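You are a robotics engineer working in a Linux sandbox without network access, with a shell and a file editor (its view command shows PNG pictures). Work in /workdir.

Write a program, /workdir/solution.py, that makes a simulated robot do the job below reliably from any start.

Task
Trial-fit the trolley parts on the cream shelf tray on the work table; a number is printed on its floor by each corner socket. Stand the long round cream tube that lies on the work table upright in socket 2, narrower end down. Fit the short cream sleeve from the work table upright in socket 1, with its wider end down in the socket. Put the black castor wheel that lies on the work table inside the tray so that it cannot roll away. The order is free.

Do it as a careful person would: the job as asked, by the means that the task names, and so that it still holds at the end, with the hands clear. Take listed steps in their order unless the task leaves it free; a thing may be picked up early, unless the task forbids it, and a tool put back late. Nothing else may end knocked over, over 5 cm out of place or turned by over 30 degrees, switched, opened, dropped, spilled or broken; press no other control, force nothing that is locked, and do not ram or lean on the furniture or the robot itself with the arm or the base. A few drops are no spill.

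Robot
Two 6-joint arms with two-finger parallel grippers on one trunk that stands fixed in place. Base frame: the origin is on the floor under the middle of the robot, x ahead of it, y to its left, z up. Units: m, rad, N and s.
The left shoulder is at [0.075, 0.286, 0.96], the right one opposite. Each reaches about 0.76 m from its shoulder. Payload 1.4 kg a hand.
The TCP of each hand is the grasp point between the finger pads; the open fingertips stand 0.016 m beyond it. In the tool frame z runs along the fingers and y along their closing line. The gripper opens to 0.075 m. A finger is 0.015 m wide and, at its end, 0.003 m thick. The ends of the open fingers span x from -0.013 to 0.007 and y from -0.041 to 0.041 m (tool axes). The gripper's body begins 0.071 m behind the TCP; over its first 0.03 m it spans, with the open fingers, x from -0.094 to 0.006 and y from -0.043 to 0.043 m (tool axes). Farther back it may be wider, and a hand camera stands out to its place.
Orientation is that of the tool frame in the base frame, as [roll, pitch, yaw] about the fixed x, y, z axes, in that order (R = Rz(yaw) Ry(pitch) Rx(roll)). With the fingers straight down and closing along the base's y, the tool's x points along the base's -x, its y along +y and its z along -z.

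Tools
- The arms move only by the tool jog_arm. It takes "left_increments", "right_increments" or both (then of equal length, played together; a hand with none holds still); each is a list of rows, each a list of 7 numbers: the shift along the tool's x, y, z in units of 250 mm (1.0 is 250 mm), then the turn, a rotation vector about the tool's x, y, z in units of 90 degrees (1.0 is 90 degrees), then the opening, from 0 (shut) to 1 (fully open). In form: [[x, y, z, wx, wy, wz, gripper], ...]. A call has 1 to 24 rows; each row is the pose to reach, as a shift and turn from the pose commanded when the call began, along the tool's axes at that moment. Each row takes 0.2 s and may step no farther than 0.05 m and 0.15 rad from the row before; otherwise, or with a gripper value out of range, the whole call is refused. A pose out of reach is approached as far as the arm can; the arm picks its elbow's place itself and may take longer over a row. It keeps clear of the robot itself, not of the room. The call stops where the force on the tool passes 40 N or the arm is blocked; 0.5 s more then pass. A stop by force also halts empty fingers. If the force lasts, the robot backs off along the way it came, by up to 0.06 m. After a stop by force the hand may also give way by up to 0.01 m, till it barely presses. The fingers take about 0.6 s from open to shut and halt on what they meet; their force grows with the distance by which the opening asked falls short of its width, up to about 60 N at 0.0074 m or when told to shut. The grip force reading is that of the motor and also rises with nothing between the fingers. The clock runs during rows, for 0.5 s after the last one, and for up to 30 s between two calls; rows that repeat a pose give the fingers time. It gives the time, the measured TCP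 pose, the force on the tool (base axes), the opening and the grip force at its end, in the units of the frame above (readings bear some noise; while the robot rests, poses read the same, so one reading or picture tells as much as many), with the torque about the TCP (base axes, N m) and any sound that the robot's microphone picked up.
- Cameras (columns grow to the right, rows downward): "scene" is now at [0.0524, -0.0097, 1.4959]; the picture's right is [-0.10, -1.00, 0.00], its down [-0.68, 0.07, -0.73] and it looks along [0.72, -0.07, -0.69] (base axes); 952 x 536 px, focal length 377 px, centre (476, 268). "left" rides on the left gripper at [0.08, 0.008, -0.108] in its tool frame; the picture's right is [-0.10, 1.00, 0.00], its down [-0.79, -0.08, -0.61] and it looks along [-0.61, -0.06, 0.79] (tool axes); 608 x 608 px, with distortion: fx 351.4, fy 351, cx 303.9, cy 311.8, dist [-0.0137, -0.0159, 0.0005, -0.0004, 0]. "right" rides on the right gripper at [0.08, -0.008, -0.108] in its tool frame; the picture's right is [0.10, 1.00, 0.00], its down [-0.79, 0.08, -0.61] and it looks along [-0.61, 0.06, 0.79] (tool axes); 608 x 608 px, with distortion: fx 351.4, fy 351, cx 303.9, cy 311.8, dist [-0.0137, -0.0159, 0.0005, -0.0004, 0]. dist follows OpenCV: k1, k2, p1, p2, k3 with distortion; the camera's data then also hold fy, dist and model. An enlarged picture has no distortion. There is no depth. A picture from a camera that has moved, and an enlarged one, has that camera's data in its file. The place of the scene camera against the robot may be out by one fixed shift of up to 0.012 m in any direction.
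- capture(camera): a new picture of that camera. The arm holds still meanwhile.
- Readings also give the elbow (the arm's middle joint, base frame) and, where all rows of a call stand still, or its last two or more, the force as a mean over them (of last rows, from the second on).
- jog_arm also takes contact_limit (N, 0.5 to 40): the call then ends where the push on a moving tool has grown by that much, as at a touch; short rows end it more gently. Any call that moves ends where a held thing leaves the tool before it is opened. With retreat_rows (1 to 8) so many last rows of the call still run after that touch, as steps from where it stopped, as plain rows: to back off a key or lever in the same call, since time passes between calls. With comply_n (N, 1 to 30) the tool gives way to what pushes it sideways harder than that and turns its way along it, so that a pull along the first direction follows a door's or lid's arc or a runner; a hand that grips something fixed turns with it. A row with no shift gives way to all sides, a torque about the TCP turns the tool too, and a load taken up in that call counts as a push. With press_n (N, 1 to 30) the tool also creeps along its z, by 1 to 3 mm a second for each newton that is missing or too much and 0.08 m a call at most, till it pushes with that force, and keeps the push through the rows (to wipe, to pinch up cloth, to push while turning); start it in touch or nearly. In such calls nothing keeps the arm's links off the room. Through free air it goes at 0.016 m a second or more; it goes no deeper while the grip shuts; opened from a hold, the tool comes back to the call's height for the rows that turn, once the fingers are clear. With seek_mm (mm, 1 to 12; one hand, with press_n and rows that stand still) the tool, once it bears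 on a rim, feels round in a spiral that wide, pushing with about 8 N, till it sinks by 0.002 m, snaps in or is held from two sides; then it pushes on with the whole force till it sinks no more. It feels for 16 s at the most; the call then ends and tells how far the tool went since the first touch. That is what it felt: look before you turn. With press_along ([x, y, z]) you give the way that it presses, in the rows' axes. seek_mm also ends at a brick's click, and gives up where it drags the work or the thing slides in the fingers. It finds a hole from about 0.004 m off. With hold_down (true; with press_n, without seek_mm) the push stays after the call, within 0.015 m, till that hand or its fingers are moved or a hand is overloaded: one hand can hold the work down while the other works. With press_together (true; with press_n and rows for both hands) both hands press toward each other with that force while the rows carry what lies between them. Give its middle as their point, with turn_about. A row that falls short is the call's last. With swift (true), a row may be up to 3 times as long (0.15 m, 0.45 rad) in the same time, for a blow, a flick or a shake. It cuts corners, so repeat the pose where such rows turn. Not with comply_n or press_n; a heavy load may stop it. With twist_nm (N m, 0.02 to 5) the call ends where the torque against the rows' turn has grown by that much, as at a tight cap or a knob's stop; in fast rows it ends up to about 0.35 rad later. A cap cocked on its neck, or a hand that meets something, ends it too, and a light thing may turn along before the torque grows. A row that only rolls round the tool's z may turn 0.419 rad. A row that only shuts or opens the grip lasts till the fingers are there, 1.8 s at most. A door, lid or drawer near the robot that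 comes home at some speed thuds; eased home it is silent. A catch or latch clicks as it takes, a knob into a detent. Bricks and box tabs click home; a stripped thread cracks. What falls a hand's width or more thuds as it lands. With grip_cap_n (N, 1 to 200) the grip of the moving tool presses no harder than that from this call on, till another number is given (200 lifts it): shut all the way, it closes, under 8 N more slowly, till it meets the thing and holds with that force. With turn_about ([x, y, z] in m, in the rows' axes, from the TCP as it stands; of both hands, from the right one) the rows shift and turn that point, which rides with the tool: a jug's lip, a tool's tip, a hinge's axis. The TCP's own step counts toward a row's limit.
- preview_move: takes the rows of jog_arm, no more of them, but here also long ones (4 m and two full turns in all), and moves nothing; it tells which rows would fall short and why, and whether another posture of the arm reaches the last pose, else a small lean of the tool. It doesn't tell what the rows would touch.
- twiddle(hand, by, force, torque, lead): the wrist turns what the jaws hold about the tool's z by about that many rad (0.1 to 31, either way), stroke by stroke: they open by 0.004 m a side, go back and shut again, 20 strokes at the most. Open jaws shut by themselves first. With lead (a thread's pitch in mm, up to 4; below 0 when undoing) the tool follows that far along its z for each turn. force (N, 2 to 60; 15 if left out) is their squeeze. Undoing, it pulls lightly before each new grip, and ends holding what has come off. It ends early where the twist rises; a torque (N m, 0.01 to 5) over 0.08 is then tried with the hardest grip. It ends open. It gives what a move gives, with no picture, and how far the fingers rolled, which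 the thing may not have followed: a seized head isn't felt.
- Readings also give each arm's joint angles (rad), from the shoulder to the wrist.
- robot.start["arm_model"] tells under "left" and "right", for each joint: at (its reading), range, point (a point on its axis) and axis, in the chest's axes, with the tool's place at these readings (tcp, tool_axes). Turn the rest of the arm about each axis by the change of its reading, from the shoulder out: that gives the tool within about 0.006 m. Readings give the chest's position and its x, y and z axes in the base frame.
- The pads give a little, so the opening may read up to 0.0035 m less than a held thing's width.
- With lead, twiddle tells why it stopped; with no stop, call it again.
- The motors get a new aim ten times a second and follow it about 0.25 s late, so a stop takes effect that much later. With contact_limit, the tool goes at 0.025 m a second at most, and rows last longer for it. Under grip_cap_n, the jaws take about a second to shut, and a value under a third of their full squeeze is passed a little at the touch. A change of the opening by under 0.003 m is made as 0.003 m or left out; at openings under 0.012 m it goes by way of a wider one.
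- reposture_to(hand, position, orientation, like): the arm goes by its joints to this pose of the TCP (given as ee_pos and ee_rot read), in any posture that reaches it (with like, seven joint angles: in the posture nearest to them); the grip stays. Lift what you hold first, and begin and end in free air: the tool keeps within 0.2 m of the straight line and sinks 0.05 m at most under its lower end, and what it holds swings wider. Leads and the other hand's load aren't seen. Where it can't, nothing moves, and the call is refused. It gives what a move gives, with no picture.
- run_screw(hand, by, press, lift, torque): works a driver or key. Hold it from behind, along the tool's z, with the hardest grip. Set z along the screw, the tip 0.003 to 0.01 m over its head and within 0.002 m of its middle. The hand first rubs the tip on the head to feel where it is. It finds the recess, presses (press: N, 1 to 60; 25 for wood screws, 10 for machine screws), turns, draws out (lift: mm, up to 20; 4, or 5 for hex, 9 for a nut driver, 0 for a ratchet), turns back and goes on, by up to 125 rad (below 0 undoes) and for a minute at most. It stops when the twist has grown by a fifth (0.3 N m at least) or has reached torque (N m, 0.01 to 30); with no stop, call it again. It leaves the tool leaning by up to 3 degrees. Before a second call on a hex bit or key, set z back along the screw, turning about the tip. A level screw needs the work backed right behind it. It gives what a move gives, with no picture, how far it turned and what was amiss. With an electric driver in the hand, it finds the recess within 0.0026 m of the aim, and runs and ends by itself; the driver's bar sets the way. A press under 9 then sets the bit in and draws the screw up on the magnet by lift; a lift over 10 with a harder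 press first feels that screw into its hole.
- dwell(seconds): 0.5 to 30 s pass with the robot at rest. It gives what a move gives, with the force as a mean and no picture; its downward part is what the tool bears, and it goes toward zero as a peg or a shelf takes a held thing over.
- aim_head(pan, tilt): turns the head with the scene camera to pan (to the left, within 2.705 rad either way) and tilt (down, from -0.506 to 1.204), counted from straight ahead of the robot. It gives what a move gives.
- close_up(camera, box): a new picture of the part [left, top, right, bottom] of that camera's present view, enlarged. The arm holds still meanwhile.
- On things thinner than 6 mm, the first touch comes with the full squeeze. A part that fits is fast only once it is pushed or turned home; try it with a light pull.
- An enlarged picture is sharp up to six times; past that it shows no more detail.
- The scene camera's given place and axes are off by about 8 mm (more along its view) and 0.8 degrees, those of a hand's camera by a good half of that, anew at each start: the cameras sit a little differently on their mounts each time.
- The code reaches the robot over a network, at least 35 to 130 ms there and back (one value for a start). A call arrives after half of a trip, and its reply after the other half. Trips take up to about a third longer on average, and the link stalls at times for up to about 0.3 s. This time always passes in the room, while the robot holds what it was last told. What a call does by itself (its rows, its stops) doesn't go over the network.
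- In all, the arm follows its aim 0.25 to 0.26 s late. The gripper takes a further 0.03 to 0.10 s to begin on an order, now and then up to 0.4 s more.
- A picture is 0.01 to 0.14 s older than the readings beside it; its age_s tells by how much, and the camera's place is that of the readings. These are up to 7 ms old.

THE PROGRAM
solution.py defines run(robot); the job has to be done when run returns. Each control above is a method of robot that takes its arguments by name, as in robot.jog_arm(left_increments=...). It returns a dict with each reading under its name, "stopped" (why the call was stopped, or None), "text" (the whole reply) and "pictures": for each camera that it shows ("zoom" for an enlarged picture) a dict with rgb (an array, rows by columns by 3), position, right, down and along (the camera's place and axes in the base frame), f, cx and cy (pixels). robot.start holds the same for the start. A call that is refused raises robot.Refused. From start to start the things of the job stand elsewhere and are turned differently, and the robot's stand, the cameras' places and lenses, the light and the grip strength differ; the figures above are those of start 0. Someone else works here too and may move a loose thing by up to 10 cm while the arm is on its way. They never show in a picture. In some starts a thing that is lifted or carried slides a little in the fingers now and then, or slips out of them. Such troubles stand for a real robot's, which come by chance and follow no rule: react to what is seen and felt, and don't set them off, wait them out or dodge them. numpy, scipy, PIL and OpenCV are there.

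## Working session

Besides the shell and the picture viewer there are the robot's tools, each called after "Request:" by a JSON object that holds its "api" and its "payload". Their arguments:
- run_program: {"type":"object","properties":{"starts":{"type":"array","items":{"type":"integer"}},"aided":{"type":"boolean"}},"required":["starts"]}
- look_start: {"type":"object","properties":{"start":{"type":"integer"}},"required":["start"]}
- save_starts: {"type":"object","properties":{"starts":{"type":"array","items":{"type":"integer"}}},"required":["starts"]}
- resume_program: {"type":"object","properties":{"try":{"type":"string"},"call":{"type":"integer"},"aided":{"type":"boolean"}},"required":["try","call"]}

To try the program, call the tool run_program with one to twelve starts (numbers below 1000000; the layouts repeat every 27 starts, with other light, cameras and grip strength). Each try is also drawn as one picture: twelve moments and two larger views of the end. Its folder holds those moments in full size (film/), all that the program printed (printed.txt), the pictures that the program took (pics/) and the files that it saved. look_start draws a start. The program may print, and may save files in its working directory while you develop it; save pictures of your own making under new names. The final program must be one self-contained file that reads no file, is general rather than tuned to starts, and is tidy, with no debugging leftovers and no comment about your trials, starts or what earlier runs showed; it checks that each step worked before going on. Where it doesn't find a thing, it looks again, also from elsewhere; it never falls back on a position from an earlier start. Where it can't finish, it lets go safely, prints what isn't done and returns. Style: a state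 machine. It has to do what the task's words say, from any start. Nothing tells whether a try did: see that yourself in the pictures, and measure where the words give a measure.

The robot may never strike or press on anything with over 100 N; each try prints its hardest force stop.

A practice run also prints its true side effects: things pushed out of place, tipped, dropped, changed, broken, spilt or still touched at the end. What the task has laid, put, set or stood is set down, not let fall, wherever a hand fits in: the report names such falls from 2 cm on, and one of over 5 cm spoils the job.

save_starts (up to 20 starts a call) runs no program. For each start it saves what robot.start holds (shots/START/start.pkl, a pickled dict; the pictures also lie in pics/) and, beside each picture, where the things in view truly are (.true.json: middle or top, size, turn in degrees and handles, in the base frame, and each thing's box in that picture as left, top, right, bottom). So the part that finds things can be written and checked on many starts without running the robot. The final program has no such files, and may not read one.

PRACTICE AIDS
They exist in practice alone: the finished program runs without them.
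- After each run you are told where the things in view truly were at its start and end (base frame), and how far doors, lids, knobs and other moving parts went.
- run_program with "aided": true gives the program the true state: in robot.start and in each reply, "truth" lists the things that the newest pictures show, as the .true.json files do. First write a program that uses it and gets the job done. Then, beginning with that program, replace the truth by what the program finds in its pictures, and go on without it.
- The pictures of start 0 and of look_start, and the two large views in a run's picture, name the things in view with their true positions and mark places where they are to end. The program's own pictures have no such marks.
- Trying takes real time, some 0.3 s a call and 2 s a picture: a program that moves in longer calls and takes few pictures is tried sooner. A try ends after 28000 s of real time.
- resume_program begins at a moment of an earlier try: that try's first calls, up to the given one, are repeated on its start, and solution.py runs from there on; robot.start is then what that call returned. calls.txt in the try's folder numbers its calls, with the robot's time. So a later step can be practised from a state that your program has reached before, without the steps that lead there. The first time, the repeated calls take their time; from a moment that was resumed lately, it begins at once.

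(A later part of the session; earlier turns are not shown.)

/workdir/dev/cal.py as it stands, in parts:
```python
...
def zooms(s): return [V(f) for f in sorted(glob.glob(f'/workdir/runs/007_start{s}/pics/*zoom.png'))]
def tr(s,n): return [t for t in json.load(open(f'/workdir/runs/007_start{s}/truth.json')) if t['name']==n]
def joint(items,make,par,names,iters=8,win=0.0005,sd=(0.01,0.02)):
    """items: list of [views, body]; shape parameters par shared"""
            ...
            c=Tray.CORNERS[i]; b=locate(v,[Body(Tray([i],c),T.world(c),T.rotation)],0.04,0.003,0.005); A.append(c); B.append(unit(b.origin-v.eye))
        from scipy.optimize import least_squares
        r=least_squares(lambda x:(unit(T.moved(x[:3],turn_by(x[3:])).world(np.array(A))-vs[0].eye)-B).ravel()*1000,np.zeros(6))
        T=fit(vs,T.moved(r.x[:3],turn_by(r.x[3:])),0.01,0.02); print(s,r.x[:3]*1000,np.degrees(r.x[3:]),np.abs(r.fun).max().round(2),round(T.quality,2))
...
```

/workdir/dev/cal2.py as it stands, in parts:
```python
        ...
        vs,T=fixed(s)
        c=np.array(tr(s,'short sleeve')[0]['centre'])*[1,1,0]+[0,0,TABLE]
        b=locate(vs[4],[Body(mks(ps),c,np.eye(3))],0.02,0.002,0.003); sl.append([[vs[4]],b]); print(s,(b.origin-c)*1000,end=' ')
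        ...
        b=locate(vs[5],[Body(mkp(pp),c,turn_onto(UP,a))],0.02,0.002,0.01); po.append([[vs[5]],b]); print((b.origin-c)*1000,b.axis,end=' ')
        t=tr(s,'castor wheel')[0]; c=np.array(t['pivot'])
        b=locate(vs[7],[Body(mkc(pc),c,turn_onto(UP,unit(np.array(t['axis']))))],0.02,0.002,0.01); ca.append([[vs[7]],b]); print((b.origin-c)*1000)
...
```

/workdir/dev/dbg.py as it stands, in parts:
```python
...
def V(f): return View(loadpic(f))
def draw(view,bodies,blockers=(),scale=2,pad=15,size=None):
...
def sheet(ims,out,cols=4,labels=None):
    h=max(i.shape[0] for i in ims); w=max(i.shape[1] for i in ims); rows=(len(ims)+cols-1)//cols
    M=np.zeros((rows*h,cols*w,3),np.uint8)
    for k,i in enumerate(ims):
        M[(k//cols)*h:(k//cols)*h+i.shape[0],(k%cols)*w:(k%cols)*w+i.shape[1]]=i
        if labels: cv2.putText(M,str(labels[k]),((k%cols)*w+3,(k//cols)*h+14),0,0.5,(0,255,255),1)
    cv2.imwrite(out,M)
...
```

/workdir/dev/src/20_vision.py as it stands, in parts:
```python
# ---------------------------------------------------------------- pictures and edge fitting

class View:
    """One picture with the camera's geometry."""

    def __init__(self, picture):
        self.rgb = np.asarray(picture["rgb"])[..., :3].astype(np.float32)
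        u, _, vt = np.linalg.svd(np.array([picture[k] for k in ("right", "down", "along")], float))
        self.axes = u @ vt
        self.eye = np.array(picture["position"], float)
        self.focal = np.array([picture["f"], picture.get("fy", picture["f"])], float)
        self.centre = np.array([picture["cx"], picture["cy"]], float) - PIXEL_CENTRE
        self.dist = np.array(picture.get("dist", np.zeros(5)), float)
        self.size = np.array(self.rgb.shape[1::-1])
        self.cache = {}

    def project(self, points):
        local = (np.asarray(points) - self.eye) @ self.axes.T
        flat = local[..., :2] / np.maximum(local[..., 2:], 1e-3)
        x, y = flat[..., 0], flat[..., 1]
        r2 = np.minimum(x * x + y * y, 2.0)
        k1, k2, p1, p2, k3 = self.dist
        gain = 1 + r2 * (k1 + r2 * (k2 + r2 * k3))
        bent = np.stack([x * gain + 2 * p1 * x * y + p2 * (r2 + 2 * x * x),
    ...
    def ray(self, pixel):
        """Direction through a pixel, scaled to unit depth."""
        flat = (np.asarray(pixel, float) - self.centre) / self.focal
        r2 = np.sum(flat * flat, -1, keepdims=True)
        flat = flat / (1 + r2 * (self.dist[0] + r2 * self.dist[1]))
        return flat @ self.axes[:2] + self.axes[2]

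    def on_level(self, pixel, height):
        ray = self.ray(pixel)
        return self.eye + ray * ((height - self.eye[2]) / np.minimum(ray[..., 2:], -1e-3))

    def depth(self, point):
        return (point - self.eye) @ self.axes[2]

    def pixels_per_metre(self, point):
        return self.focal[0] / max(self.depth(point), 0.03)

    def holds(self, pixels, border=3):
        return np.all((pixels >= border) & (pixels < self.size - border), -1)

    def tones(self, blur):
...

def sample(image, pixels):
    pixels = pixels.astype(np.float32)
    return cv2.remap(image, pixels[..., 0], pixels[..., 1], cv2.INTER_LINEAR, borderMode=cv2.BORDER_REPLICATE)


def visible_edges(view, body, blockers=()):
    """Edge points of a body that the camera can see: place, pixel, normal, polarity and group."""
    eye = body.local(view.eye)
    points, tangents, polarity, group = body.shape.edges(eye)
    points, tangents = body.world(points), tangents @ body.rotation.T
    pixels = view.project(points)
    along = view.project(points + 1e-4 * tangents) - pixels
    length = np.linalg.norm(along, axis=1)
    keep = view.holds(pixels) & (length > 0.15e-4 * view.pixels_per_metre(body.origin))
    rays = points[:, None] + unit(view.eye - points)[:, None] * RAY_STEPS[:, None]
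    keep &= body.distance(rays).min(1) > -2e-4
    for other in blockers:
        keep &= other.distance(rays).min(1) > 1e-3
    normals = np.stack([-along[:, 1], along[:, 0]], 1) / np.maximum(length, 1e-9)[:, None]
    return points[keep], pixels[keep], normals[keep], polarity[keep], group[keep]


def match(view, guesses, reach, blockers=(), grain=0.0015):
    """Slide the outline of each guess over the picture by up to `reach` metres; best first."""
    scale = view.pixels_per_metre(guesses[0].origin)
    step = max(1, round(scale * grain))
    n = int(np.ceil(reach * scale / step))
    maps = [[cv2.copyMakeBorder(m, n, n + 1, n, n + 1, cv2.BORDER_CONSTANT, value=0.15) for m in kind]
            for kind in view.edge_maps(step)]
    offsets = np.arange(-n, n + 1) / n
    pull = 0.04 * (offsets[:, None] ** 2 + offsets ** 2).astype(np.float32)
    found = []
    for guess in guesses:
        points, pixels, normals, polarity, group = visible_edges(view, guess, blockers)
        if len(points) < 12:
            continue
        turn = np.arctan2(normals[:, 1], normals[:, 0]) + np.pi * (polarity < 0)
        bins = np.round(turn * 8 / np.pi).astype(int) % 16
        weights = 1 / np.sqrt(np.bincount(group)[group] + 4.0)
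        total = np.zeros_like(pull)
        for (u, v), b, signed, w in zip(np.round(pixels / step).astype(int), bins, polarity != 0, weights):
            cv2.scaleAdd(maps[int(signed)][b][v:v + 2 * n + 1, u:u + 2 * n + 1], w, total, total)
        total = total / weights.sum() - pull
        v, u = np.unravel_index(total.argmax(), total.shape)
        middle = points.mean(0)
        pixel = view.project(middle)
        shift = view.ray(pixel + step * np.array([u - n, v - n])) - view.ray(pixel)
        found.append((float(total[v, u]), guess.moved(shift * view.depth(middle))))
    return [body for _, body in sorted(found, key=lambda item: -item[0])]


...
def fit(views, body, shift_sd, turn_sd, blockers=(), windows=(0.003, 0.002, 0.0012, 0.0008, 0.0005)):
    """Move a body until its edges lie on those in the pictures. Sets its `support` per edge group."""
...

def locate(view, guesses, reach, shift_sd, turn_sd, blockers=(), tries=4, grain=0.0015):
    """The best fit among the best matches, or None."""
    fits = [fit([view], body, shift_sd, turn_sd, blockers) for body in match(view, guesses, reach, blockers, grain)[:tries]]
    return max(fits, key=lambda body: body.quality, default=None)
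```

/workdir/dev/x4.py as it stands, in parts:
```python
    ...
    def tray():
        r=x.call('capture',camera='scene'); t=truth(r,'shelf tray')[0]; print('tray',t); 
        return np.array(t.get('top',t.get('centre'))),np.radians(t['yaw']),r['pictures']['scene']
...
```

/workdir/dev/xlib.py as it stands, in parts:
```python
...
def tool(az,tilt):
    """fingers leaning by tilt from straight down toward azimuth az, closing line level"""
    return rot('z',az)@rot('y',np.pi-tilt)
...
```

View /tmp/m1.png

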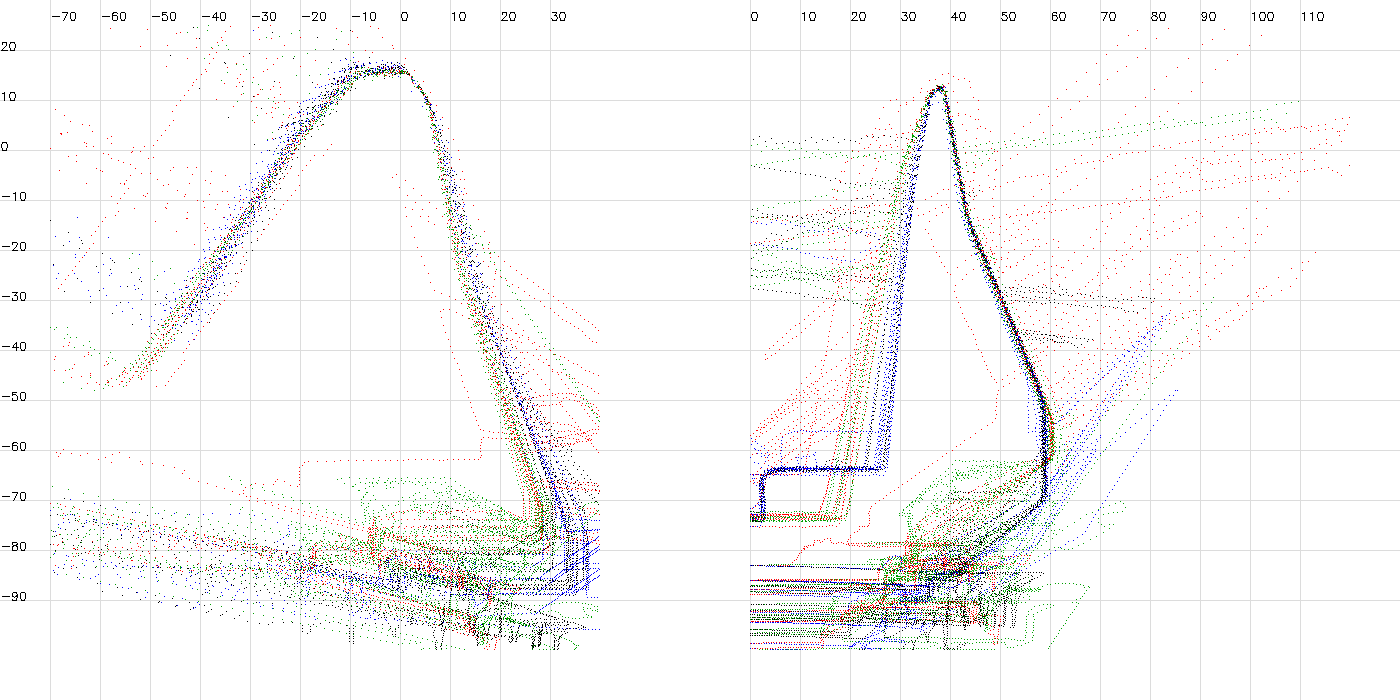

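```bash
cd /workdir/dev; cat > src/00_head.py <<'E'
"""Trial-fit the trolley parts on the shelf tray.

The head camera surveys the table before every step. The step is planned from that survey, and the
camera on the working hand guides each grasp and each fit. All things are found by fitting the
outlines of their shapes to edges in the pictures.
"""
import itertools
from dataclasses import dataclass, field

import cv2
import numpy as np
from scipy.spatial.transform import Rotation

TABLE = 0.76
FLOOR = TABLE + 0.011
RIM = TABLE + 0.045
SOCKET_DEPTH = 0.02
UP = np.array([0.0, 0.0, 1.0])
FLAT = np.array([1.0, 1.0, 0.0])


def norm(v):
    return np.linalg.norm(v, axis=-1)


def unit(v):
    return v / np.maximum(norm(v), 1e-12)[..., None]


def turn_by(vector):
    vector = np.asarray(vector, float)
    return Rotation.from_rotvec(vector.reshape(-1, 3)).as_matrix().reshape(*vector.shape, 3)


def turn_about(axis, angle):
    """Rotation about the x (0), y (1) or z (2) axis; `angle` may be an array."""
    return turn_by(np.multiply.outer(angle, np.eye(3)[axis]))


def turn_vector(rotation):
    return Rotation.from_matrix(rotation).as_rotvec()


def angle_between(a, b):
    return np.arctan2(norm(np.cross(a, b)), a @ b)


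def turn_onto(a, b):
    """The smallest rotation that takes direction a to direction b."""
    return turn_by(unit(np.cross(a, b) + np.cross(a, [6e-10, 8e-10, 0.0])) * angle_between(a, b))


def leaning(heading, lean):
    """A frame whose z leans from the vertical toward `heading`, with its x pointing downhill."""
    return turn_about(2, heading) @ turn_about(1, lean)


def circle(count):
    return np.arange(count) * 2 * np.pi / count


E
cat > src/10_shapes.py <<'E'
# ---------------------------------------------------------------- shapes of the things

def slab_distance(a, b):
    """Signed distance to a region bounded in two ways, from the signed distances to each bound."""
    return np.hypot(np.maximum(a, 0), np.maximum(b, 0)) + np.minimum(np.maximum(a, b), 0)


def ring_edges(radius, height, polarity, count=36):
    """Points, tangents and polarity on a circle; polarity 1 means darker inside, seen from above."""
    angle = circle(count)
    c, s, zero = np.cos(angle), np.sin(angle), np.zeros(count)
    return np.stack([radius * c, radius * s, zero + height], 1), np.stack([-s, c, zero], 1), zero + polarity


def line_edges(start, end, polarity=0):
    way = np.subtract(end, start)
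    count = int(np.clip(norm(way) / 0.0015, 6, 110))
    along = (np.arange(count)[:, None] + 0.5) / count
    return start + along * way, np.tile(unit(way), (count, 1)), np.full(count, polarity)


def side_edges(radius, low, high, eye):
    """The two outlines of a cylinder about z."""
    spread = np.arccos(min(radius / max(np.hypot(eye[0], eye[1]), 1e-6), 1.0))
    sides = [np.arctan2(eye[1], eye[0]) + s * spread for s in (-1, 1)]
    feet = [np.array([radius * np.cos(a), radius * np.sin(a), 0.0]) for a in sides]
    return [line_edges(foot + (low + 0.0012) * UP, foot + (high - 0.0012) * UP) for foot in feet]


def gather(pieces):
    groups = np.concatenate([np.full(len(piece[0]), i) for i, piece in enumerate(pieces)])
    return (*(np.concatenate(column) for column in zip(*pieces)), groups)


@dataclass(frozen=True)
class Round:
    """A stack of cylinders (radius, from, to) about z, with circles (radius, height, polarity) that show as edges."""
    name: str
    barrels: tuple
    rings: tuple

    @property
    def length(self):
        return self.barrels[-1][2]

    @property
    def radius(self):
        return max(barrel[0] for barrel in self.barrels)

    @property
    def spine(self):
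        """Middles of balls of the shape's radius that stand in for it."""
        low, high = self.barrels[0][1] + self.radius, self.length - self.radius
        return np.linspace(low, max(low, high), 2 + int(self.length / 0.025))[:, None] * UP

    def distance(self, p):
        r = np.hypot(p[..., 0], p[..., 1])
        return np.min([slab_distance(r - radius, np.abs(p[..., 2] - (low + high) / 2) - (high - low) / 2)
                       for radius, low, high in self.barrels], 0)

    def edges(self, eye):
        pieces = [ring_edges(r, h, p * np.sign(eye[2] - h)) for r, h, p in self.rings]
        for barrel in self.barrels:
            pieces += side_edges(*barrel, eye)
        return gather(pieces)


POST = Round("long tube", ((0.0156, 0, 0.02), (0.0175, 0.02, 0.34)),
             ((0.0156, 0, 0), (0.0138, 0, 1), (0.0175, 0.02, 0), (0.0175, 0.34, 0)))
SLEEVE = Round("short sleeve", ((0.0156, 0.0005, 0.0335), (0.0129, 0.0335, 0.0535)),
               ((0.0156, 0.0005, 0), (0.0156, 0.0335, 0), (0.0129, 0.0535, 0), (0.0117, 0.0535, 1)))
CASTOR = Round("castor wheel", ((0.025, -0.0225, 0.0225),),
               ((0.0223, -0.0236, -1), (0.0156, -0.0236, 1), (0.0223, 0.0236, -1), (0.0156, 0.0236, 1)))


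class Tray:
    """The tray about the middle of its rim, or about one socket, whose edges alone are then used."""
    CORNERS = np.array([[-0.165, -0.25, 0], [0.165, -0.25, 0], [0.165, 0.25, 0], [-0.165, 0.25, 0]])
    BORE, MOUTH, CHAMFER, BOSS, WALL = 0.0162, 0.0171, 0.0012, 0.021, 0.0083

    def __init__(self, corner=None):
        self.corners = range(4) if corner is None else [corner]
        self.about = np.zeros(3) if corner is None else self.CORNERS[corner]

    def outline(self, p):
        """Level distance from the line through the four sockets, negative inside."""
        beyond = np.abs(p + self.about) - self.CORNERS[2]
        return slab_distance(beyond[..., 0], beyond[..., 1])

    def distance(self, p):
        r = norm((np.abs(p + self.about) - self.CORNERS[2])[..., :2])
        z, outline = p[..., 2], self.outline(p)
        wall = np.hypot(outline - self.WALL, np.maximum(z + self.WALL + 0.001, 0)) - self.WALL
        boss = slab_distance(r - self.BOSS + 0.001, z + 0.001) - 0.001
        solid = np.minimum(np.minimum(wall, boss), slab_distance(outline, z - FLOOR + RIM))
        bore = np.maximum(r - self.BORE - np.maximum(z + self.CHAMFER, 0), -SOCKET_DEPTH - z)
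        return np.maximum(solid, -bore)

    def edges(self, eye):
        pieces = []
        for place in self.CORNERS[self.corners] - self.about:
            own = [ring_edges(self.MOUTH, 0, 1, 48), ring_edges(self.BORE, -self.CHAMFER, 1, 48),
                   ring_edges(0.0207, -0.0004, 0), *side_edges(self.BOSS, -0.03, -0.001, eye - place)]
            pieces += [(points + place, *rest) for points, *rest in own]
        return gather(pieces)


class Fingers:
    """The two fingers in the tool frame, `gap` apart."""
    OUTLINE = np.array([[-0.047, 0, -0.04], [-0.016, 0, 0.002], [-0.005, 0, 0.0145], [0.006, 0, 0.016],
                        [0.006, 0.0028, 0.015], [0.006, 0.0068, -0.012], [0.006, 0.0225, -0.048]])

    def __init__(self, gap):
        self.outlines = [(self.OUTLINE + [0, gap / 2, 0]) * [1, side, 1] for side in (-1, 1)]

    def distance(self, p):
        return np.ones(p.shape[:-1])

    def edges(self, eye):
        return gather([line_edges(a, b, polarity) for outline, polarity in zip(self.outlines, (1, -1))
                       for a, b in zip(outline, outline[1:])])


@dataclass
class Body:
    """A shape at a place; `support` tells for each group of its edges how well the pictures showed it."""
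    shape: object
    origin: np.ndarray
    rotation: np.ndarray
    support: dict = field(default_factory=dict)

    @property
    def axis(self):
        return self.rotation[:, 2]

    @property
    def quality(self):
        return float(np.mean(list(self.support.values()))) if self.support else 0.0

    def local(self, points):
        return (points - self.origin) @ self.rotation

    def world(self, points):
        return points @ self.rotation.T + self.origin

    def distance(self, points):
        return self.shape.distance(self.local(points))

    def moved(self, shift, turn=np.eye(3), about=None):
        about = self.origin if about is None else about
        return Body(self.shape, about + turn @ (self.origin - about) + shift, turn @ self.rotation, self.support)

    def inside(self, frame):
        """This body as seen from the frame of another."""
        return Body(self.shape, frame.local(self.origin), frame.rotation.T @ self.rotation, self.support)

    def carried_by(self, frame):
        """The reverse of `inside`."""
        return Body(self.shape, frame.world(self.origin), frame.rotation @ self.rotation, self.support)


E
python - <<'E'
import re
s=open('src/20_vision.py').read()
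s=s.replace('''# ---------------------------------------------------------------- pictures and edge fitting
''','''# ---------------------------------------------------------------- pictures and edge fitting

RAY_STEPS = np.geomspace(0.0006, 0.1, 22)

''').replace("float) - PIXEL_CENTRE","float) - 0.5")
s=s.replace('''        self.cache = {}

''','''        self.cache = {}

    def shift_frame(self, old, new):
        """Move the camera as it goes along with a frame from one place to another."""
        self.eye = new.world(old.local(self.eye))
        self.axes = self.axes @ old.rotation @ new.rotation.T
        return self

''',1)
s=s.replace('''    def holds(self, pixels, border=3):
        return np.all((pixels >= border) & (pixels < self.size - border), -1)
''','''    def shows(self, points):
        pixels = self.project(points)
        return np.all((pixels >= 3) & (pixels < self.size - 3), -1) & (self.depth(points) > 0.02)
''')
s=s.replace("keep = view.holds(pixels) &","keep = view.shows(points) &")
s=s.replace('''def sample(image, pixels):''','''class HandView(View):
    """A picture from a hand's camera, in which the gripper hides what lies behind it."""
    BODY = np.array(list(itertools.product((-0.094, 0.007), (-0.075, 0.075), (-0.06, -0.09))))

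    def __init__(self, picture, given, tool, gap):
        super().__init__(picture)
        self.shift_frame(given, tool)
        self.tool, self.gap = tool, gap
        fingers = [np.vstack([outline, outline[[0, -1]] - 0.025 * UP]) for outline in Fingers(gap).outlines]
        self.behind_fingers, self.behind_body = self.cover(fingers), self.cover([self.BODY])

    def cover(self, solids):
        mask = np.zeros(self.rgb.shape[:2], np.uint8)
        for corners in solids:
            hull = cv2.convexHull(self.project(self.tool.world(corners)).astype(np.int32))
            cv2.fillConvexPoly(mask, hull, 1)
            cv2.polylines(mask, [hull], True, 1, int(0.003 * self.pixels_per_metre(self.tool.origin)))
        return mask > 0

    def shows(self, points):
        u, v = np.clip(self.project(points), 0, self.size - 1).astype(int).T
        aside = np.abs(self.tool.local(points)[:, 1]) > self.gap / 2 - 0.003
        return super().shows(points) & ~self.behind_body[v, u] & ~(self.behind_fingers[v, u] & aside)


def sample(image, pixels):''')
s=s.replace('''def match(view, guesses, reach, blockers=(), grain=0.0015):
    """Slide the outline of each guess over the picture by up to `reach` metres; best first."""''','''def match(view, guesses, reach, blockers=(), grain=0.0015, level=False):
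    """Slide the outline of each guess over the picture by up to `reach` metres; best first.

    A guess keeps its distance from the camera, or with `level` its height.
    """''')
s=s.replace('''        pixel = view.project(middle)
        shift = view.ray(pixel + step * np.array([u - n, v - n])) - view.ray(pixel)
        found.append((float(total[v, u]), guess.moved(shift * view.depth(middle))))''','''        pixel = view.project(middle) + step * np.array([u - n, v - n])
        there = view.on_level(pixel, middle[2]) if level else view.eye + view.ray(pixel) * view.depth(middle)
        found.append((float(total[v, u]), guess.moved(there - middle)))''')
s=s.replace('''    scale = view.pixels_per_metre(guesses[0].origin)
''','''    scale = view.pixels_per_metre(guesses[0].origin)
''')
s=s.replace('''def locate(view, guesses, reach, shift_sd, turn_sd, blockers=(), tries=4, grain=0.0015):
    """The best fit among the best matches, or None."""
    fits = [fit([view], body, shift_sd, turn_sd, blockers) for body in match(view, guesses, reach, blockers, grain)[:tries]]
    return max(fits, key=lambda body: body.quality, default=None)
''','''def best_of(bodies, least=0.0):
    return max((body for body in bodies if body and body.quality > least), key=lambda body: body.quality, default=None)


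def locate(views, guesses, reach, shift_sd, turn_sd, blockers=(), tries=4, grain=0.0015, level=False):
    """Match the guesses in the first picture, fit the best of them to all pictures and return the winner, if any."""
    matches = match(views[0], guesses, reach, blockers, grain, level)[:tries]
    return best_of(fit(views, body, shift_sd, turn_sd, blockers) for body in matches)
''')
open('src/20_vision.py','w').write(s)
E
cat > t2.py <<'E'
from cal import *
items=[]; ims=[]
for s in range(30):
    st=pickle.load(open(f'/workdir/shots/{s}/start.pkl','rb'))
    for h in ('left','right'):
        T=Body(None,np.array(st[h+'_ee_pos']),Rotation.from_euler('xyz',st[h+'_ee_rot']).as_matrix())
        v=View(st['pictures'][h]).shift_frame(T,Body(None,np.zeros(3),np.eye(3)))
        g=[Body(Fingers(0.075),d*v.axes[2],np.eye(3)) for d in (0,-.006,.006,-.012,.012)]
        b=locate([v],g,0.015,0.006,0.008,tries=2,grain=0.001)
        if b.quality>0.6: items.append([[v],b])
        if s<2: ims.append(draw(v,[b],size=500))
        print(round(b.quality,2),end=' ')
print(len(items))
def mk(p):
    class F(Fingers):
        OUTLINE=np.array([[p[0],0,-.04],[p[1],0,.002],[-.005,0,p[2]],[.006,0,p[3]],[.006,p[4],.015],[.006,p[5],-.012],[.006,p[6],-.048]])
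    return F(0.075)
par=[-.047,-.016,.0145,.016,.0028,.0068,.0225]
for k in range(3):
    par=joint(items,mk,par,list('abcdefg'),2,0.0007,sd=(0.005,0.006))
    O=np.array([b.origin for _,b in items]); Rr=np.array([turn_vector(b.rotation) for _,b in items])
    print(O.mean(0)*1000,O.std(0)*1000,np.degrees(Rr.mean(0)),np.degrees(Rr.std(0)),np.mean([b.quality for _,b in items]))
ims+=[draw(v[0],[b],size=500) for v,b in items[:2]]
sheet(ims,'/tmp/m1.png',3)
E
python t2.py
```

```text
0.73 0.66 0.69 0.79 0.68 0.71 0.63 0.79 0.76 0.7 0.66 0.65 0.67 0.69 0.74 0.68 0.69 0.7 0.77 0.75 0.72 0.65 0.78 0.75 0.73 0.67 0.74 0.71 0.68 0.72 0.7 0.78 0.68 0.64 0.8 0.69 0.72 0.73 0.77 0.67 0.77 0.69 0.7 0.78 0.66 0.61 0.72 0.66 0.65 0.68 0.68 0.67 0.67 0.73 0.74 0.75 0.65 0.73 0.7 0.76 60
{'a': -46.55, 'b': -17.68, 'c': 16.23, 'd': 15.55, 'e': 2.52, 'f': 7.2, 'g': 21.99}
[ 1.1081  0.0209 -1.8515] [3.8083 2.8082 5.092 ] [ 0.0639 -0.4082 -0.0247] [0.2362 0.2574 0.2406] 0.8919466749562598
{'a': -46.4, 'b': -18.12, 'c': 16.51, 'd': 15.44, 'e': 2.52, 'f': 7.12, 'g': 21.75}
[ 1.2089  0.0181 -2.0543] [3.811  2.812  5.1074] [ 0.0651 -0.5991 -0.0282] [0.2661 0.268  0.3381] 0.9193409662895895
{'a': -46.55, 'b': -18.36, 'c': 16.65, 'd': 15.48, 'e': 2.51, 'f': 7.04, 'g': 21.54}
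[ 1.2896  0.0162 -2.1559] [3.811  2.8162 5.1078] [ 0.0646 -0.7585 -0.0307] [0.2762 0.2739 0.3888] 0.9204742969505538
```

View /tmp/m1.png

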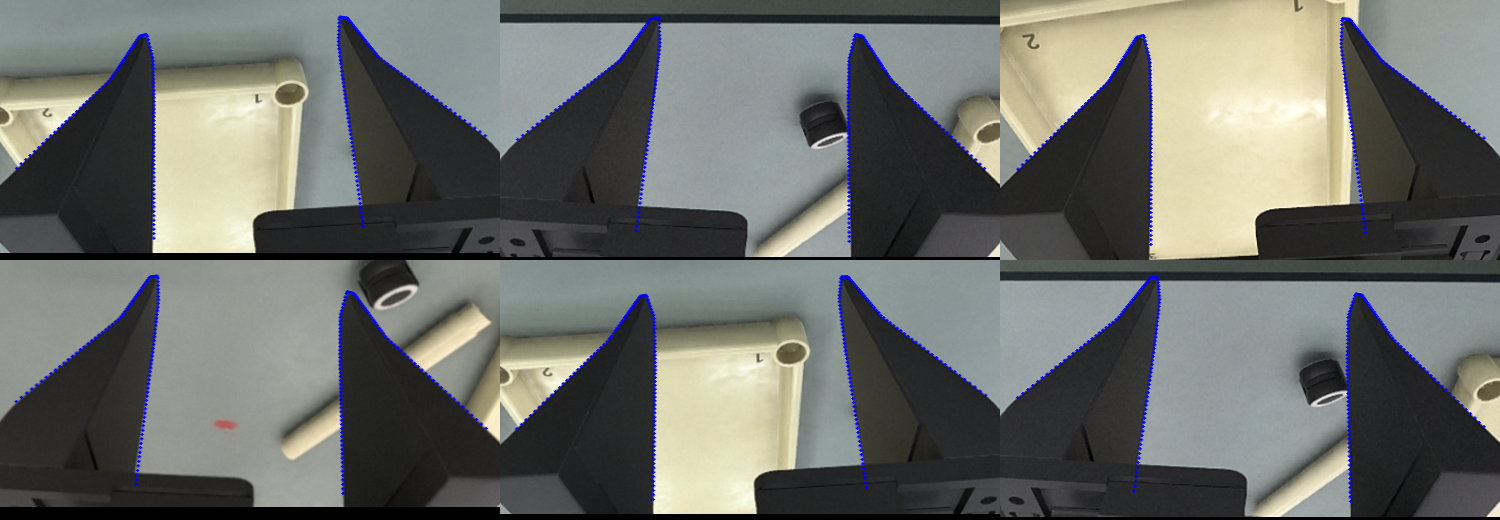

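```bash
cd /workdir/dev; sed -i 's/OUTLINE=np.array(\(.*\))$/OUTLINE=np.array(\1)+[0,p[7],0]/; s/^par=\[.*/par=[-.0465,-.018,.0162,.0155,.0025,.007,.0218,0.0005]/; s/list(.abcdefg.),2,0.0007,sd=(0.005,0.006)/list("abcdefgy"),2,0.0007,sd=(0.005,0.001)/; s/g,0.015,0.006,0.008/g,0.015,0.006,0.001/' t2.py; python t2.py | tail -2
python - <<'E'
import pickle,cv2,numpy as np
d=pickle.load(open('/tmp/dig.pkl','rb'))
cv2.imwrite('/tmp/m1.png',cv2.resize(np.vstack([np.hstack(d[k*4:k*4+4]+d[k*4+4:k*4+8]) for k in (0,2,4)]),None,fx=1.5,fy=1.5))
E
```

```text
{'a': -46.14, 'b': -18.86, 'c': 17.22, 'd': 15.62, 'e': 2.41, 'f': 7.26, 'g': 22.31, 'y': 0.71}
[-0.0451  0.0355 -0.2156] [3.9243 2.6646 5.2479] [ 0.0494 -0.05   -0.0303] [0.1184 0.0632 0.0752] 0.8956542191153848
```

View /tmp/m1.png

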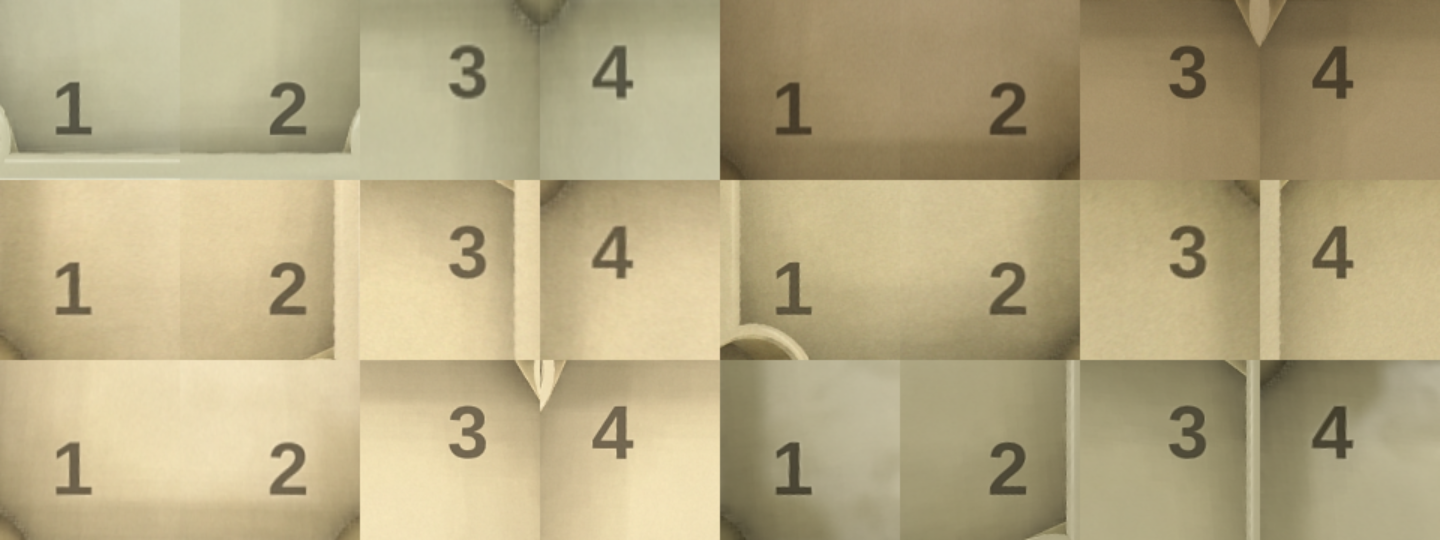

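```bash
cd /workdir/dev; python - <<'E'
s=open('src/10_shapes.py').read()
a=s.index('    OUTLINE = np.array'); b=s.index('    def __init__(self, gap)')
s=s[:a]+'''    OUTLINE = np.array([[-46.2, 0.7, -40.0], [-18.7, 0.7, 2.0], [-5.0, 0.7, 16.9], [6.0, 0.7, 15.6],
                        [6.0, 3.1, 15.0], [6.0, 8.0, -12.0], [6.0, 23.0, -48.0]]) / 1000

'''+s[b:]
s=s.replace('''    def carried_by(self, frame):
        """The reverse of `inside`."""
        return Body(self.shape, frame.world(self.origin), frame.rotation @ self.rotation, self.support)
''','''    def carried_by(self, frame):
        """The reverse of `inside`."""
        return Body(self.shape, frame.world(self.origin), frame.rotation @ self.rotation, self.support)


def pose(origin, rotation):
    return Body(None, np.array(origin, float), rotation)


def socket_of(tray, corner):
    return Body(Tray(corner), tray.world(Tray.CORNERS[corner]), tray.rotation)


def ground_under(tray, points):
    return np.where(tray.shape.outline(tray.local(points)) < 0, FLOOR, TABLE)


def rest_height(shape, lean):
    """Height of a part's origin over the ground that it rests on, with its axis leaning by `lean`."""
    return max(radius * np.sin(lean) - height * np.cos(lean) for radius, *ends in shape.barrels for height in ends)


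NO_MOVE = pose(np.zeros(3), np.eye(3))
''')
open('src/10_shapes.py','w').write(s)
s=open('src/00_head.py').read()
s=s.replace("from scipy.spatial","from scipy.optimize import least_squares\nfrom scipy.spatial")
open('src/00_head.py','w').write(s)
E
cat > src/30_survey.py <<'E'
# ---------------------------------------------------------------- the survey with the head camera

CELL = 0.004
GRID = np.dstack([*np.meshgrid(np.arange(0.0, 1.3, CELL), np.arange(-1.0, 1.0, CELL))])
DIGIT_PLACE = np.array([0.131, 0.216, FLOOR - RIM])
DIGIT_STROKES = {  # in millimetres
    1: [(-4.5, 4.3), (0, 7.5), (0, -7.3), (-5, -7.3), (5.3, -7.3)],
    2: [(-4.3, 4), (-3, 6.8), (0, 7.5), (3.2, 6.6), (4.2, 4), (3, 1), (-4.5, -6), (-4.5, -7.3), (5, -7.3)],
    3: [(-4.3, 4.6), (-2.5, 7), (1, 7.4), (4, 5.5), (3.5, 2), (-0.5, 0.3), (3.8, -1.3), (4.5, -4.7), (2, -7.3),
        (-2, -7.3), (-4.7, -4.5)],
    4: [(3, -8), (3, 7.5), (1.5, 7.5), (-5.5, -3.5), (6, -3.5)],
}
REST_LEANS = {SLEEVE: (0, np.pi / 2, np.pi), CASTOR: (0, 0.25, 0.5, 0.8, 1.15, np.pi / 2)}
SEEN = 0.55  # the least quality of a fit that counts as having seen the thing


def at_height(flat, height):
    return np.concatenate([flat, np.full((*flat.shape[:-1], 1), height)], -1)


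def grown(mask, by):
    """A mask on the grid widened by `by` metres, or narrowed if that is negative."""
    size = 2 * round(abs(by) / CELL) + 1
    kernel = cv2.getStructuringElement(cv2.MORPH_ELLIPSE, (size, size))
    return (cv2.dilate if by > 0 else cv2.erode)(mask.astype(np.uint8), kernel) > 0


def oblongs(evidence, length, width, count, least):
    """Middles and headings of the oblongs that the evidence on the grid fills best, with little around them."""
    half = np.ceil((np.hypot(length, width) / 2 + 0.03) / CELL)
    x, y = np.meshgrid(*[np.arange(-half, half + 1) * CELL] * 2)
    headings = circle(int(600 * abs(length - width)) + 2) / 2
    scores = []
    for heading in headings:
        c, s = np.cos(heading), np.sin(heading)
        beyond = np.maximum(np.abs(x * c + y * s) - length / 2, np.abs(y * c - x * s) - width / 2)
        inner, around = beyond < 0, (beyond > 0.012) & (beyond < 0.028)
        scores.append(cv2.filter2D(evidence.astype(np.float32), -1, inner / inner.sum() - around / around.sum()))
    best, which = np.max(scores, 0), np.argmax(scores, 0)
    found = []
    while len(found) < count and best.max() > least:
        cell = np.unravel_index(best.argmax(), best.shape)
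        found.append((GRID[cell], headings[which[cell]]))
        best[norm(GRID - GRID[cell]) < 0.05] = 0
    return found


def digit_scores(view, tray, corner):
    """How like each digit the print by a socket is, whichever way up it stands."""
    span = np.arange(-36, 37) * 0.0005
    middle = DIGIT_PLACE * np.append(np.sign(Tray.CORNERS[corner, :2]), 1)
    points = tray.world(at_height(np.dstack(np.meshgrid(span, -span)), 0) + middle)
    ink = -sample(view.tones(1.0)[..., 0], view.project(points))
    scores = {}
    for digit, stroke in DIGIT_STROKES.items():
        drawn = np.zeros((45, 45), np.float32)
        cv2.polylines(drawn, [np.round(np.multiply(stroke, (2, -2)) + 22).astype(np.int32)], False, 1.0, 5)
        drawn = cv2.GaussianBlur(drawn, (0, 0), 1.0)
        scores[digit] = max(cv2.matchTemplate(ink, np.rot90(drawn, k).copy(), cv2.TM_CCOEFF_NORMED).max()
                            for k in range(4))
    return scores


class TopView:
    """A wide picture laid out on the grid, sorted by colour against the table's."""

    def __init__(self, view):
        points = at_height(GRID, TABLE + 0.02)
        logs = np.log(sample(cv2.GaussianBlur(view.rgb, (0, 0), 0.6), view.project(points)) + 6)
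        shown = view.shows(points)
        ahead = shown & (np.abs(GRID[..., 0] - 0.55) < 0.3) & (np.abs(GRID[..., 1]) < 0.7)
        tones = np.dstack([logs.mean(2), logs[..., 0] - logs[..., 2], logs[..., 1] - logs[..., 0]])
        light, warmth, green = np.moveaxis(tones - np.median(tones[ahead], 0), 2, 0)
        self.cream = shown & (((warmth > 0.09) & (warmth < 0.6) & (green > -0.25) & (light > -0.6)) | (light > 0.3))
        self.dark = shown & (light < -0.6)
        self.bare = shown & (np.abs(warmth) < 0.09) & (np.abs(green) < 0.09) & (np.abs(light) < 0.5)


@dataclass
class Scene:
    """What one survey found: the tray, the corner of each number, the parts, and the bare table on the grid."""
    tray: Body
    corners: dict
    parts: dict
    bare: np.ndarray

    def socket(self, number):
        return socket_of(self.tray, self.corners[number])

    def others(self, shape):
        return [self.tray] + [body for key, body in self.parts.items() if key is not shape]


class Surveyor:
    """Finds the tray, its numbers and the parts. The level tray also shows how the camera's mount is off."""

    def __init__(self, robot):
        self.robot = robot
        self.mount = self.wide = self.tray = self.corners = self.empty_tray = None

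    def view(self, picture):
        view = View(picture)
        given = pose(view.eye, view.axes.T)
        return view.shift_frame(given, self.mount.carried_by(given)) if self.mount else view

    def zoom(self, point):
        half = np.array([80, 45])
        middle = np.clip(self.wide.project(point), half, self.wide.size - half - 1).astype(int)
        box = [int(v) for v in (*(middle - half), *(middle + half))]
        return self.view(self.robot.close_up(camera="scene", box=box)["pictures"]["zoom"])

    def survey(self, pan, tilt, expected):
        """Look at the table; `expected` tells where parts were last known to be. None if the tray isn't seen."""
        self.robot.aim_head(pan=pan, tilt=tilt)
        picture = self.robot.capture(camera="scene")["pictures"]["scene"]
        self.wide = self.view(picture)
        if not self.find_tray():
            return None
        self.wide = self.view(picture)
        top = TopView(self.wide)
        tray_area = self.tray_area()
        cream = (top.cream & ~tray_area) | (self.changes_on_tray() & tray_area & ~grown(top.dark, 0.012))
        parts = {}
        for shape, evidence in ((CASTOR, top.dark), (POST, cream), (SLEEVE, cream)):
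            if shape is SLEEVE and POST in parts:
                evidence = evidence & ~self.area_of(parts[POST], 0.006)
            body = self.find_part(shape, evidence, expected.get(shape), [self.tray, *parts.values()])
            if body:
                parts[shape] = body
        bare = top.bare | tray_area
        for body in parts.values():
            bare |= self.area_of(body, 0.02)
        return Scene(self.tray, self.corners, parts, grown(grown(bare, 0.008), -0.008))

    def find_tray(self):
        found = oblongs(TopView(self.wide).cream, 0.54, 0.37, 1, 0.4)
        if not found:
            return False
        (middle, heading), = found
        tray = Body(Tray(), np.append(middle, RIM), turn_about(2, heading - np.pi / 2))
        if self.tray and tray.rotation[:, 0] @ self.tray.rotation[:, 0] < 0:
            tray = tray.moved(0, turn_about(2, np.pi))
        views = [self.zoom(place - 0.015 * UP) for place in tray.world(Tray.CORNERS)]
        sockets = [locate([view], [socket_of(tray, i)], 0.05, 0.003, 0.005, level=True) for i, view in enumerate(views)]
        seen = [i for i, socket in enumerate(sockets) if socket and socket.quality > SEEN]
        if len(seen) < (2 if self.mount else 4):
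            return False
        slack = 0.05 if self.mount else 1.0
        spread = np.array([0.03, 0.03, 0.015 * slack, 0.02 * slack, 0.02 * slack, 0.1])
        bearings = unit(np.array([sockets[i].origin for i in seen]) - self.wide.eye)

        def misses(x):
            places = tray.moved(x[:3], turn_by(x[3:])).world(Tray.CORNERS[seen])
            return np.append((unit(places - self.wide.eye) - bearings) / 0.0005, x / spread)

        x = least_squares(misses, np.zeros(6), x_scale=spread).x
        tray = fit(views, tray.moved(x[:3], turn_by(x[3:])), spread[:3], spread[3:])
        if tray.quality < 0.4:
            return False
        if not self.corners and not self.read_numbers(views, tray):
            return False
        level = tray.moved(0, turn_onto(tray.axis, UP), None if self.mount else self.wide.eye)
        self.tray = level.moved((RIM - level.origin[2]) * UP)
        if not self.mount:
            given = pose(self.wide.eye, self.wide.axes.T)
            self.mount = given.inside(tray).carried_by(self.tray).inside(given)
        return True

    def read_numbers(self, views, tray):
        scores = [digit_scores(view, tray, corner) for corner, view in enumerate(views)]
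        orders = sorted((sum(own[digit] for own, digit in zip(scores, order)), order)
                        for order in itertools.permutations(DIGIT_STROKES))
        if orders[-1][0] > max(2.4, orders[-2][0] + 0.1):
            self.corners = {digit: corner for corner, digit in enumerate(orders[-1][1])}
        return bool(self.corners)

    def seen_at(self, height):
        """The points at a height that the camera sees in each cell of the grid."""
        rays = at_height(GRID, TABLE + 0.02) - self.wide.eye
        return self.wide.eye + rays * (height - self.wide.eye[2]) / rays[..., 2:]

    def tray_area(self):
        outlines = [Tray().outline(self.tray.local(self.seen_at(height))) for height in (TABLE, RIM)]
        return np.minimum(*outlines) < 0.026

    def area_of(self, body, margin):
        rays = unit(self.seen_at(TABLE) - self.wide.eye)
        gaps = [norm(np.cross(rays, ball - self.wide.eye)) for ball in body.world(body.shape.spine)]
        return np.min(gaps, 0) < body.shape.radius + margin

    def changes_on_tray(self):
        """Cells in which the fine shading differs from that in the first picture of the tray."""
        self.empty_tray = self.empty_tray or (self.wide, self.tray)
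        points = self.tray.local(self.seen_at(TABLE + 0.03))
        now, before = (np.log(sample(view.tones(0.8)[..., 0], view.project(tray.world(points))) + 6)
                       for view, tray in ((self.wide, self.tray), self.empty_tray))
        change = now - before
        change -= cv2.GaussianBlur(change, (0, 0), 0.04 / CELL)
        return grown(grown(np.abs(change) > 0.05, 0.016), -0.016)

    def find_part(self, shape, evidence, expected, blockers):
        """Look closely where the part was last known, then wherever the wide picture hints at it."""
        best = expected and self.confirm([expected], blockers)
        if best and best.quality > SEEN + 0.15:
            return best
        size = (0.34, 0.036) if shape is POST else (0.045, 0.045)
        for middle, heading in oblongs(evidence, *size, 5, 0.2):
            spot = np.append(middle, TABLE + 0.02)
            ground = float(ground_under(self.tray, spot))
            if shape is POST:
                bodies = self.examine_post(spot, heading, blockers)
            else:
                guesses = [Body(shape, np.append(middle, ground + rest_height(shape, lean)), leaning(turn, lean))
                           for lean in REST_LEANS[shape] for turn in circle(1 + int(24 * np.sin(lean)))]
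                guesses = [body.moved((body.origin - body.world(shape.spine).mean(0)) * FLAT) for body in guesses]
                bodies = [locate([self.zoom(spot)], guesses, 0.035, (0.01, 0.01, 0.003), 0.1, blockers, 8, level=True)]
            best = best_of([best, *bodies])
            if best and best.quality > SEEN + 0.15:
                break
        return best_of([best], SEEN)

    def confirm(self, guesses, blockers):
        body = guesses[0]
        heights = (0.03, 0.31) if body.shape is POST else (body.shape.spine[:, 2].mean(),)
        views = [self.zoom(body.world(height * UP)) for height in heights]
        return locate(views, guesses, 0.025, (0.01, 0.01, 0.003), 0.05, blockers, level=True)

    def examine_post(self, spot, heading, blockers):
        """Fit the tube both ways round, lying flat or with one end propped up."""
        way = leaning(heading, np.pi / 2)[:, 2]
        views = [self.zoom(spot + side * 0.15 * way) for side in (-1, 1)]
        bodies = []
        for turn, order in ((0, views), (np.pi, views[::-1])):
            guesses = []
            for slope, swing in itertools.product((0, -0.1, 0.1, -0.2, 0.2), (0, -0.03, 0.03)):
                frame = leaning(heading + turn + swing, np.pi / 2 - slope)
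                middle = spot + 0.17 * abs(slope) * UP
                middle = self.wide.on_level(self.wide.project(spot), middle[2])
                guesses.append(Body(POST, middle - 0.17 * frame[:, 2], frame))
            matches = match(order[0], guesses, 0.05, blockers, level=True)[:4]
            near = [fit(order[:1], body, 0.01, 0.05, blockers) for body in matches]
            bodies += [fit(order, body, 0.01, 0.05, blockers, (0.008, 0.005, 0.003, 0.0015, 0.0008, 0.0005))
                       for body in near]
        return bodies


E
cat > t3.py <<'E'
from cal import *
for s in [30,34,36,39,40,43,44,50,51,53]:
    w=V(sorted(glob.glob(f'/workdir/runs/007_start{s}/pics/*scene.png'))[-1]); t0=time.time(); top=TopView(w)
    t=tr(s,'shelf tray')[0]; (m,h),=oblongs(top.cream,.54,.37,1,.4)
    print(s,(m-t.get('top',t.get('centre'))[:2])*1000,round((np.degrees(h)-90-t['yaw']+90)%180-90,1),round(time.time()-t0,2),end=' | ')
    vs=zooms(s)[:4]; T=Body(Tray(),*pickle.load(open('/tmp/trays.pkl','rb'))[s])
    print([[round(float(x),2) for x in digit_scores(v,T,i).values()] for i,v in enumerate(vs)])
    im=np.dstack([top.dark,top.bare,top.cream]).astype(np.uint8)*255
    if s==30: ims=[]
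    ims.append(np.ascontiguousarray(im.transpose(1,0,2)[::-1,::-1]))
sheet(ims[:9],'/tmp/m1.png',3)
E
python t3.py
```

```text
30 [ 30. -10.] 0.3 0.84 | [[0.93, 0.62, 0.64, 0.53], [0.6, 0.9, 0.71, 0.59], [0.66, 0.74, 0.91, 0.6], [0.58, 0.6, 0.63, 0.92]]
34 [ 7. -1.] 0.7 0.83 | [[0.91, 0.61, 0.65, 0.53], [0.61, 0.92, 0.74, 0.56], [0.58, 0.71, 0.91, 0.56], [0.53, 0.55, 0.58, 0.89]]
36 [34.  7.] 0.9 0.78 | [[0.92, 0.61, 0.64, 0.52], [0.61, 0.92, 0.75, 0.59], [0.57, 0.71, 0.89, 0.54], [0.57, 0.58, 0.61, 0.9]]
39 [ 1. 20.] 0.3 0.75 | [[0.9, 0.6, 0.61, 0.54], [0.61, 0.9, 0.72, 0.58], [0.6, 0.73, 0.9, 0.54], [0.56, 0.55, 0.58, 0.92]]
40 [ 9. -6.] -1.0 0.79 | [[0.92, 0.62, 0.66, 0.55], [0.61, 0.93, 0.75, 0.56], [0.58, 0.71, 0.91, 0.56], [0.54, 0.56, 0.59, 0.89]]
43 [-3.  5.] 0.3 0.75 | [[0.93, 0.62, 0.66, 0.54], [0.61, 0.92, 0.75, 0.6], [0.6, 0.74, 0.92, 0.58], [0.54, 0.56, 0.6, 0.89]]
44 [-2. -8.] -0.2 0.74 | [[0.88, 0.58, 0.58, 0.47], [0.61, 0.93, 0.75, 0.59], [0.58, 0.71, 0.9, 0.56], [0.55, 0.55, 0.58, 0.84]]
50 [-3.  9.] 0.1 0.81 | [[0.91, 0.6, 0.62, 0.53], [0.61, 0.92, 0.74, 0.58], [0.6, 0.73, 0.9, 0.57], [0.57, 0.58, 0.61, 0.91]]
51 [14.  5.] -0.4 0.75 | [[0.92, 0.61, 0.65, 0.53], [0.6, 0.91, 0.74, 0.58], [0.59, 0.72, 0.91, 0.57], [0.54, 0.56, 0.59, 0.89]]
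53 [14.  2.] -0.1 0.77 | [[0.9, 0.6, 0.62, 0.51], [0.59, 0.89, 0.72, 0.58], [0.6, 0.74, 0.92, 0.58], [0.54, 0.55, 0.59, 0.88]]
```

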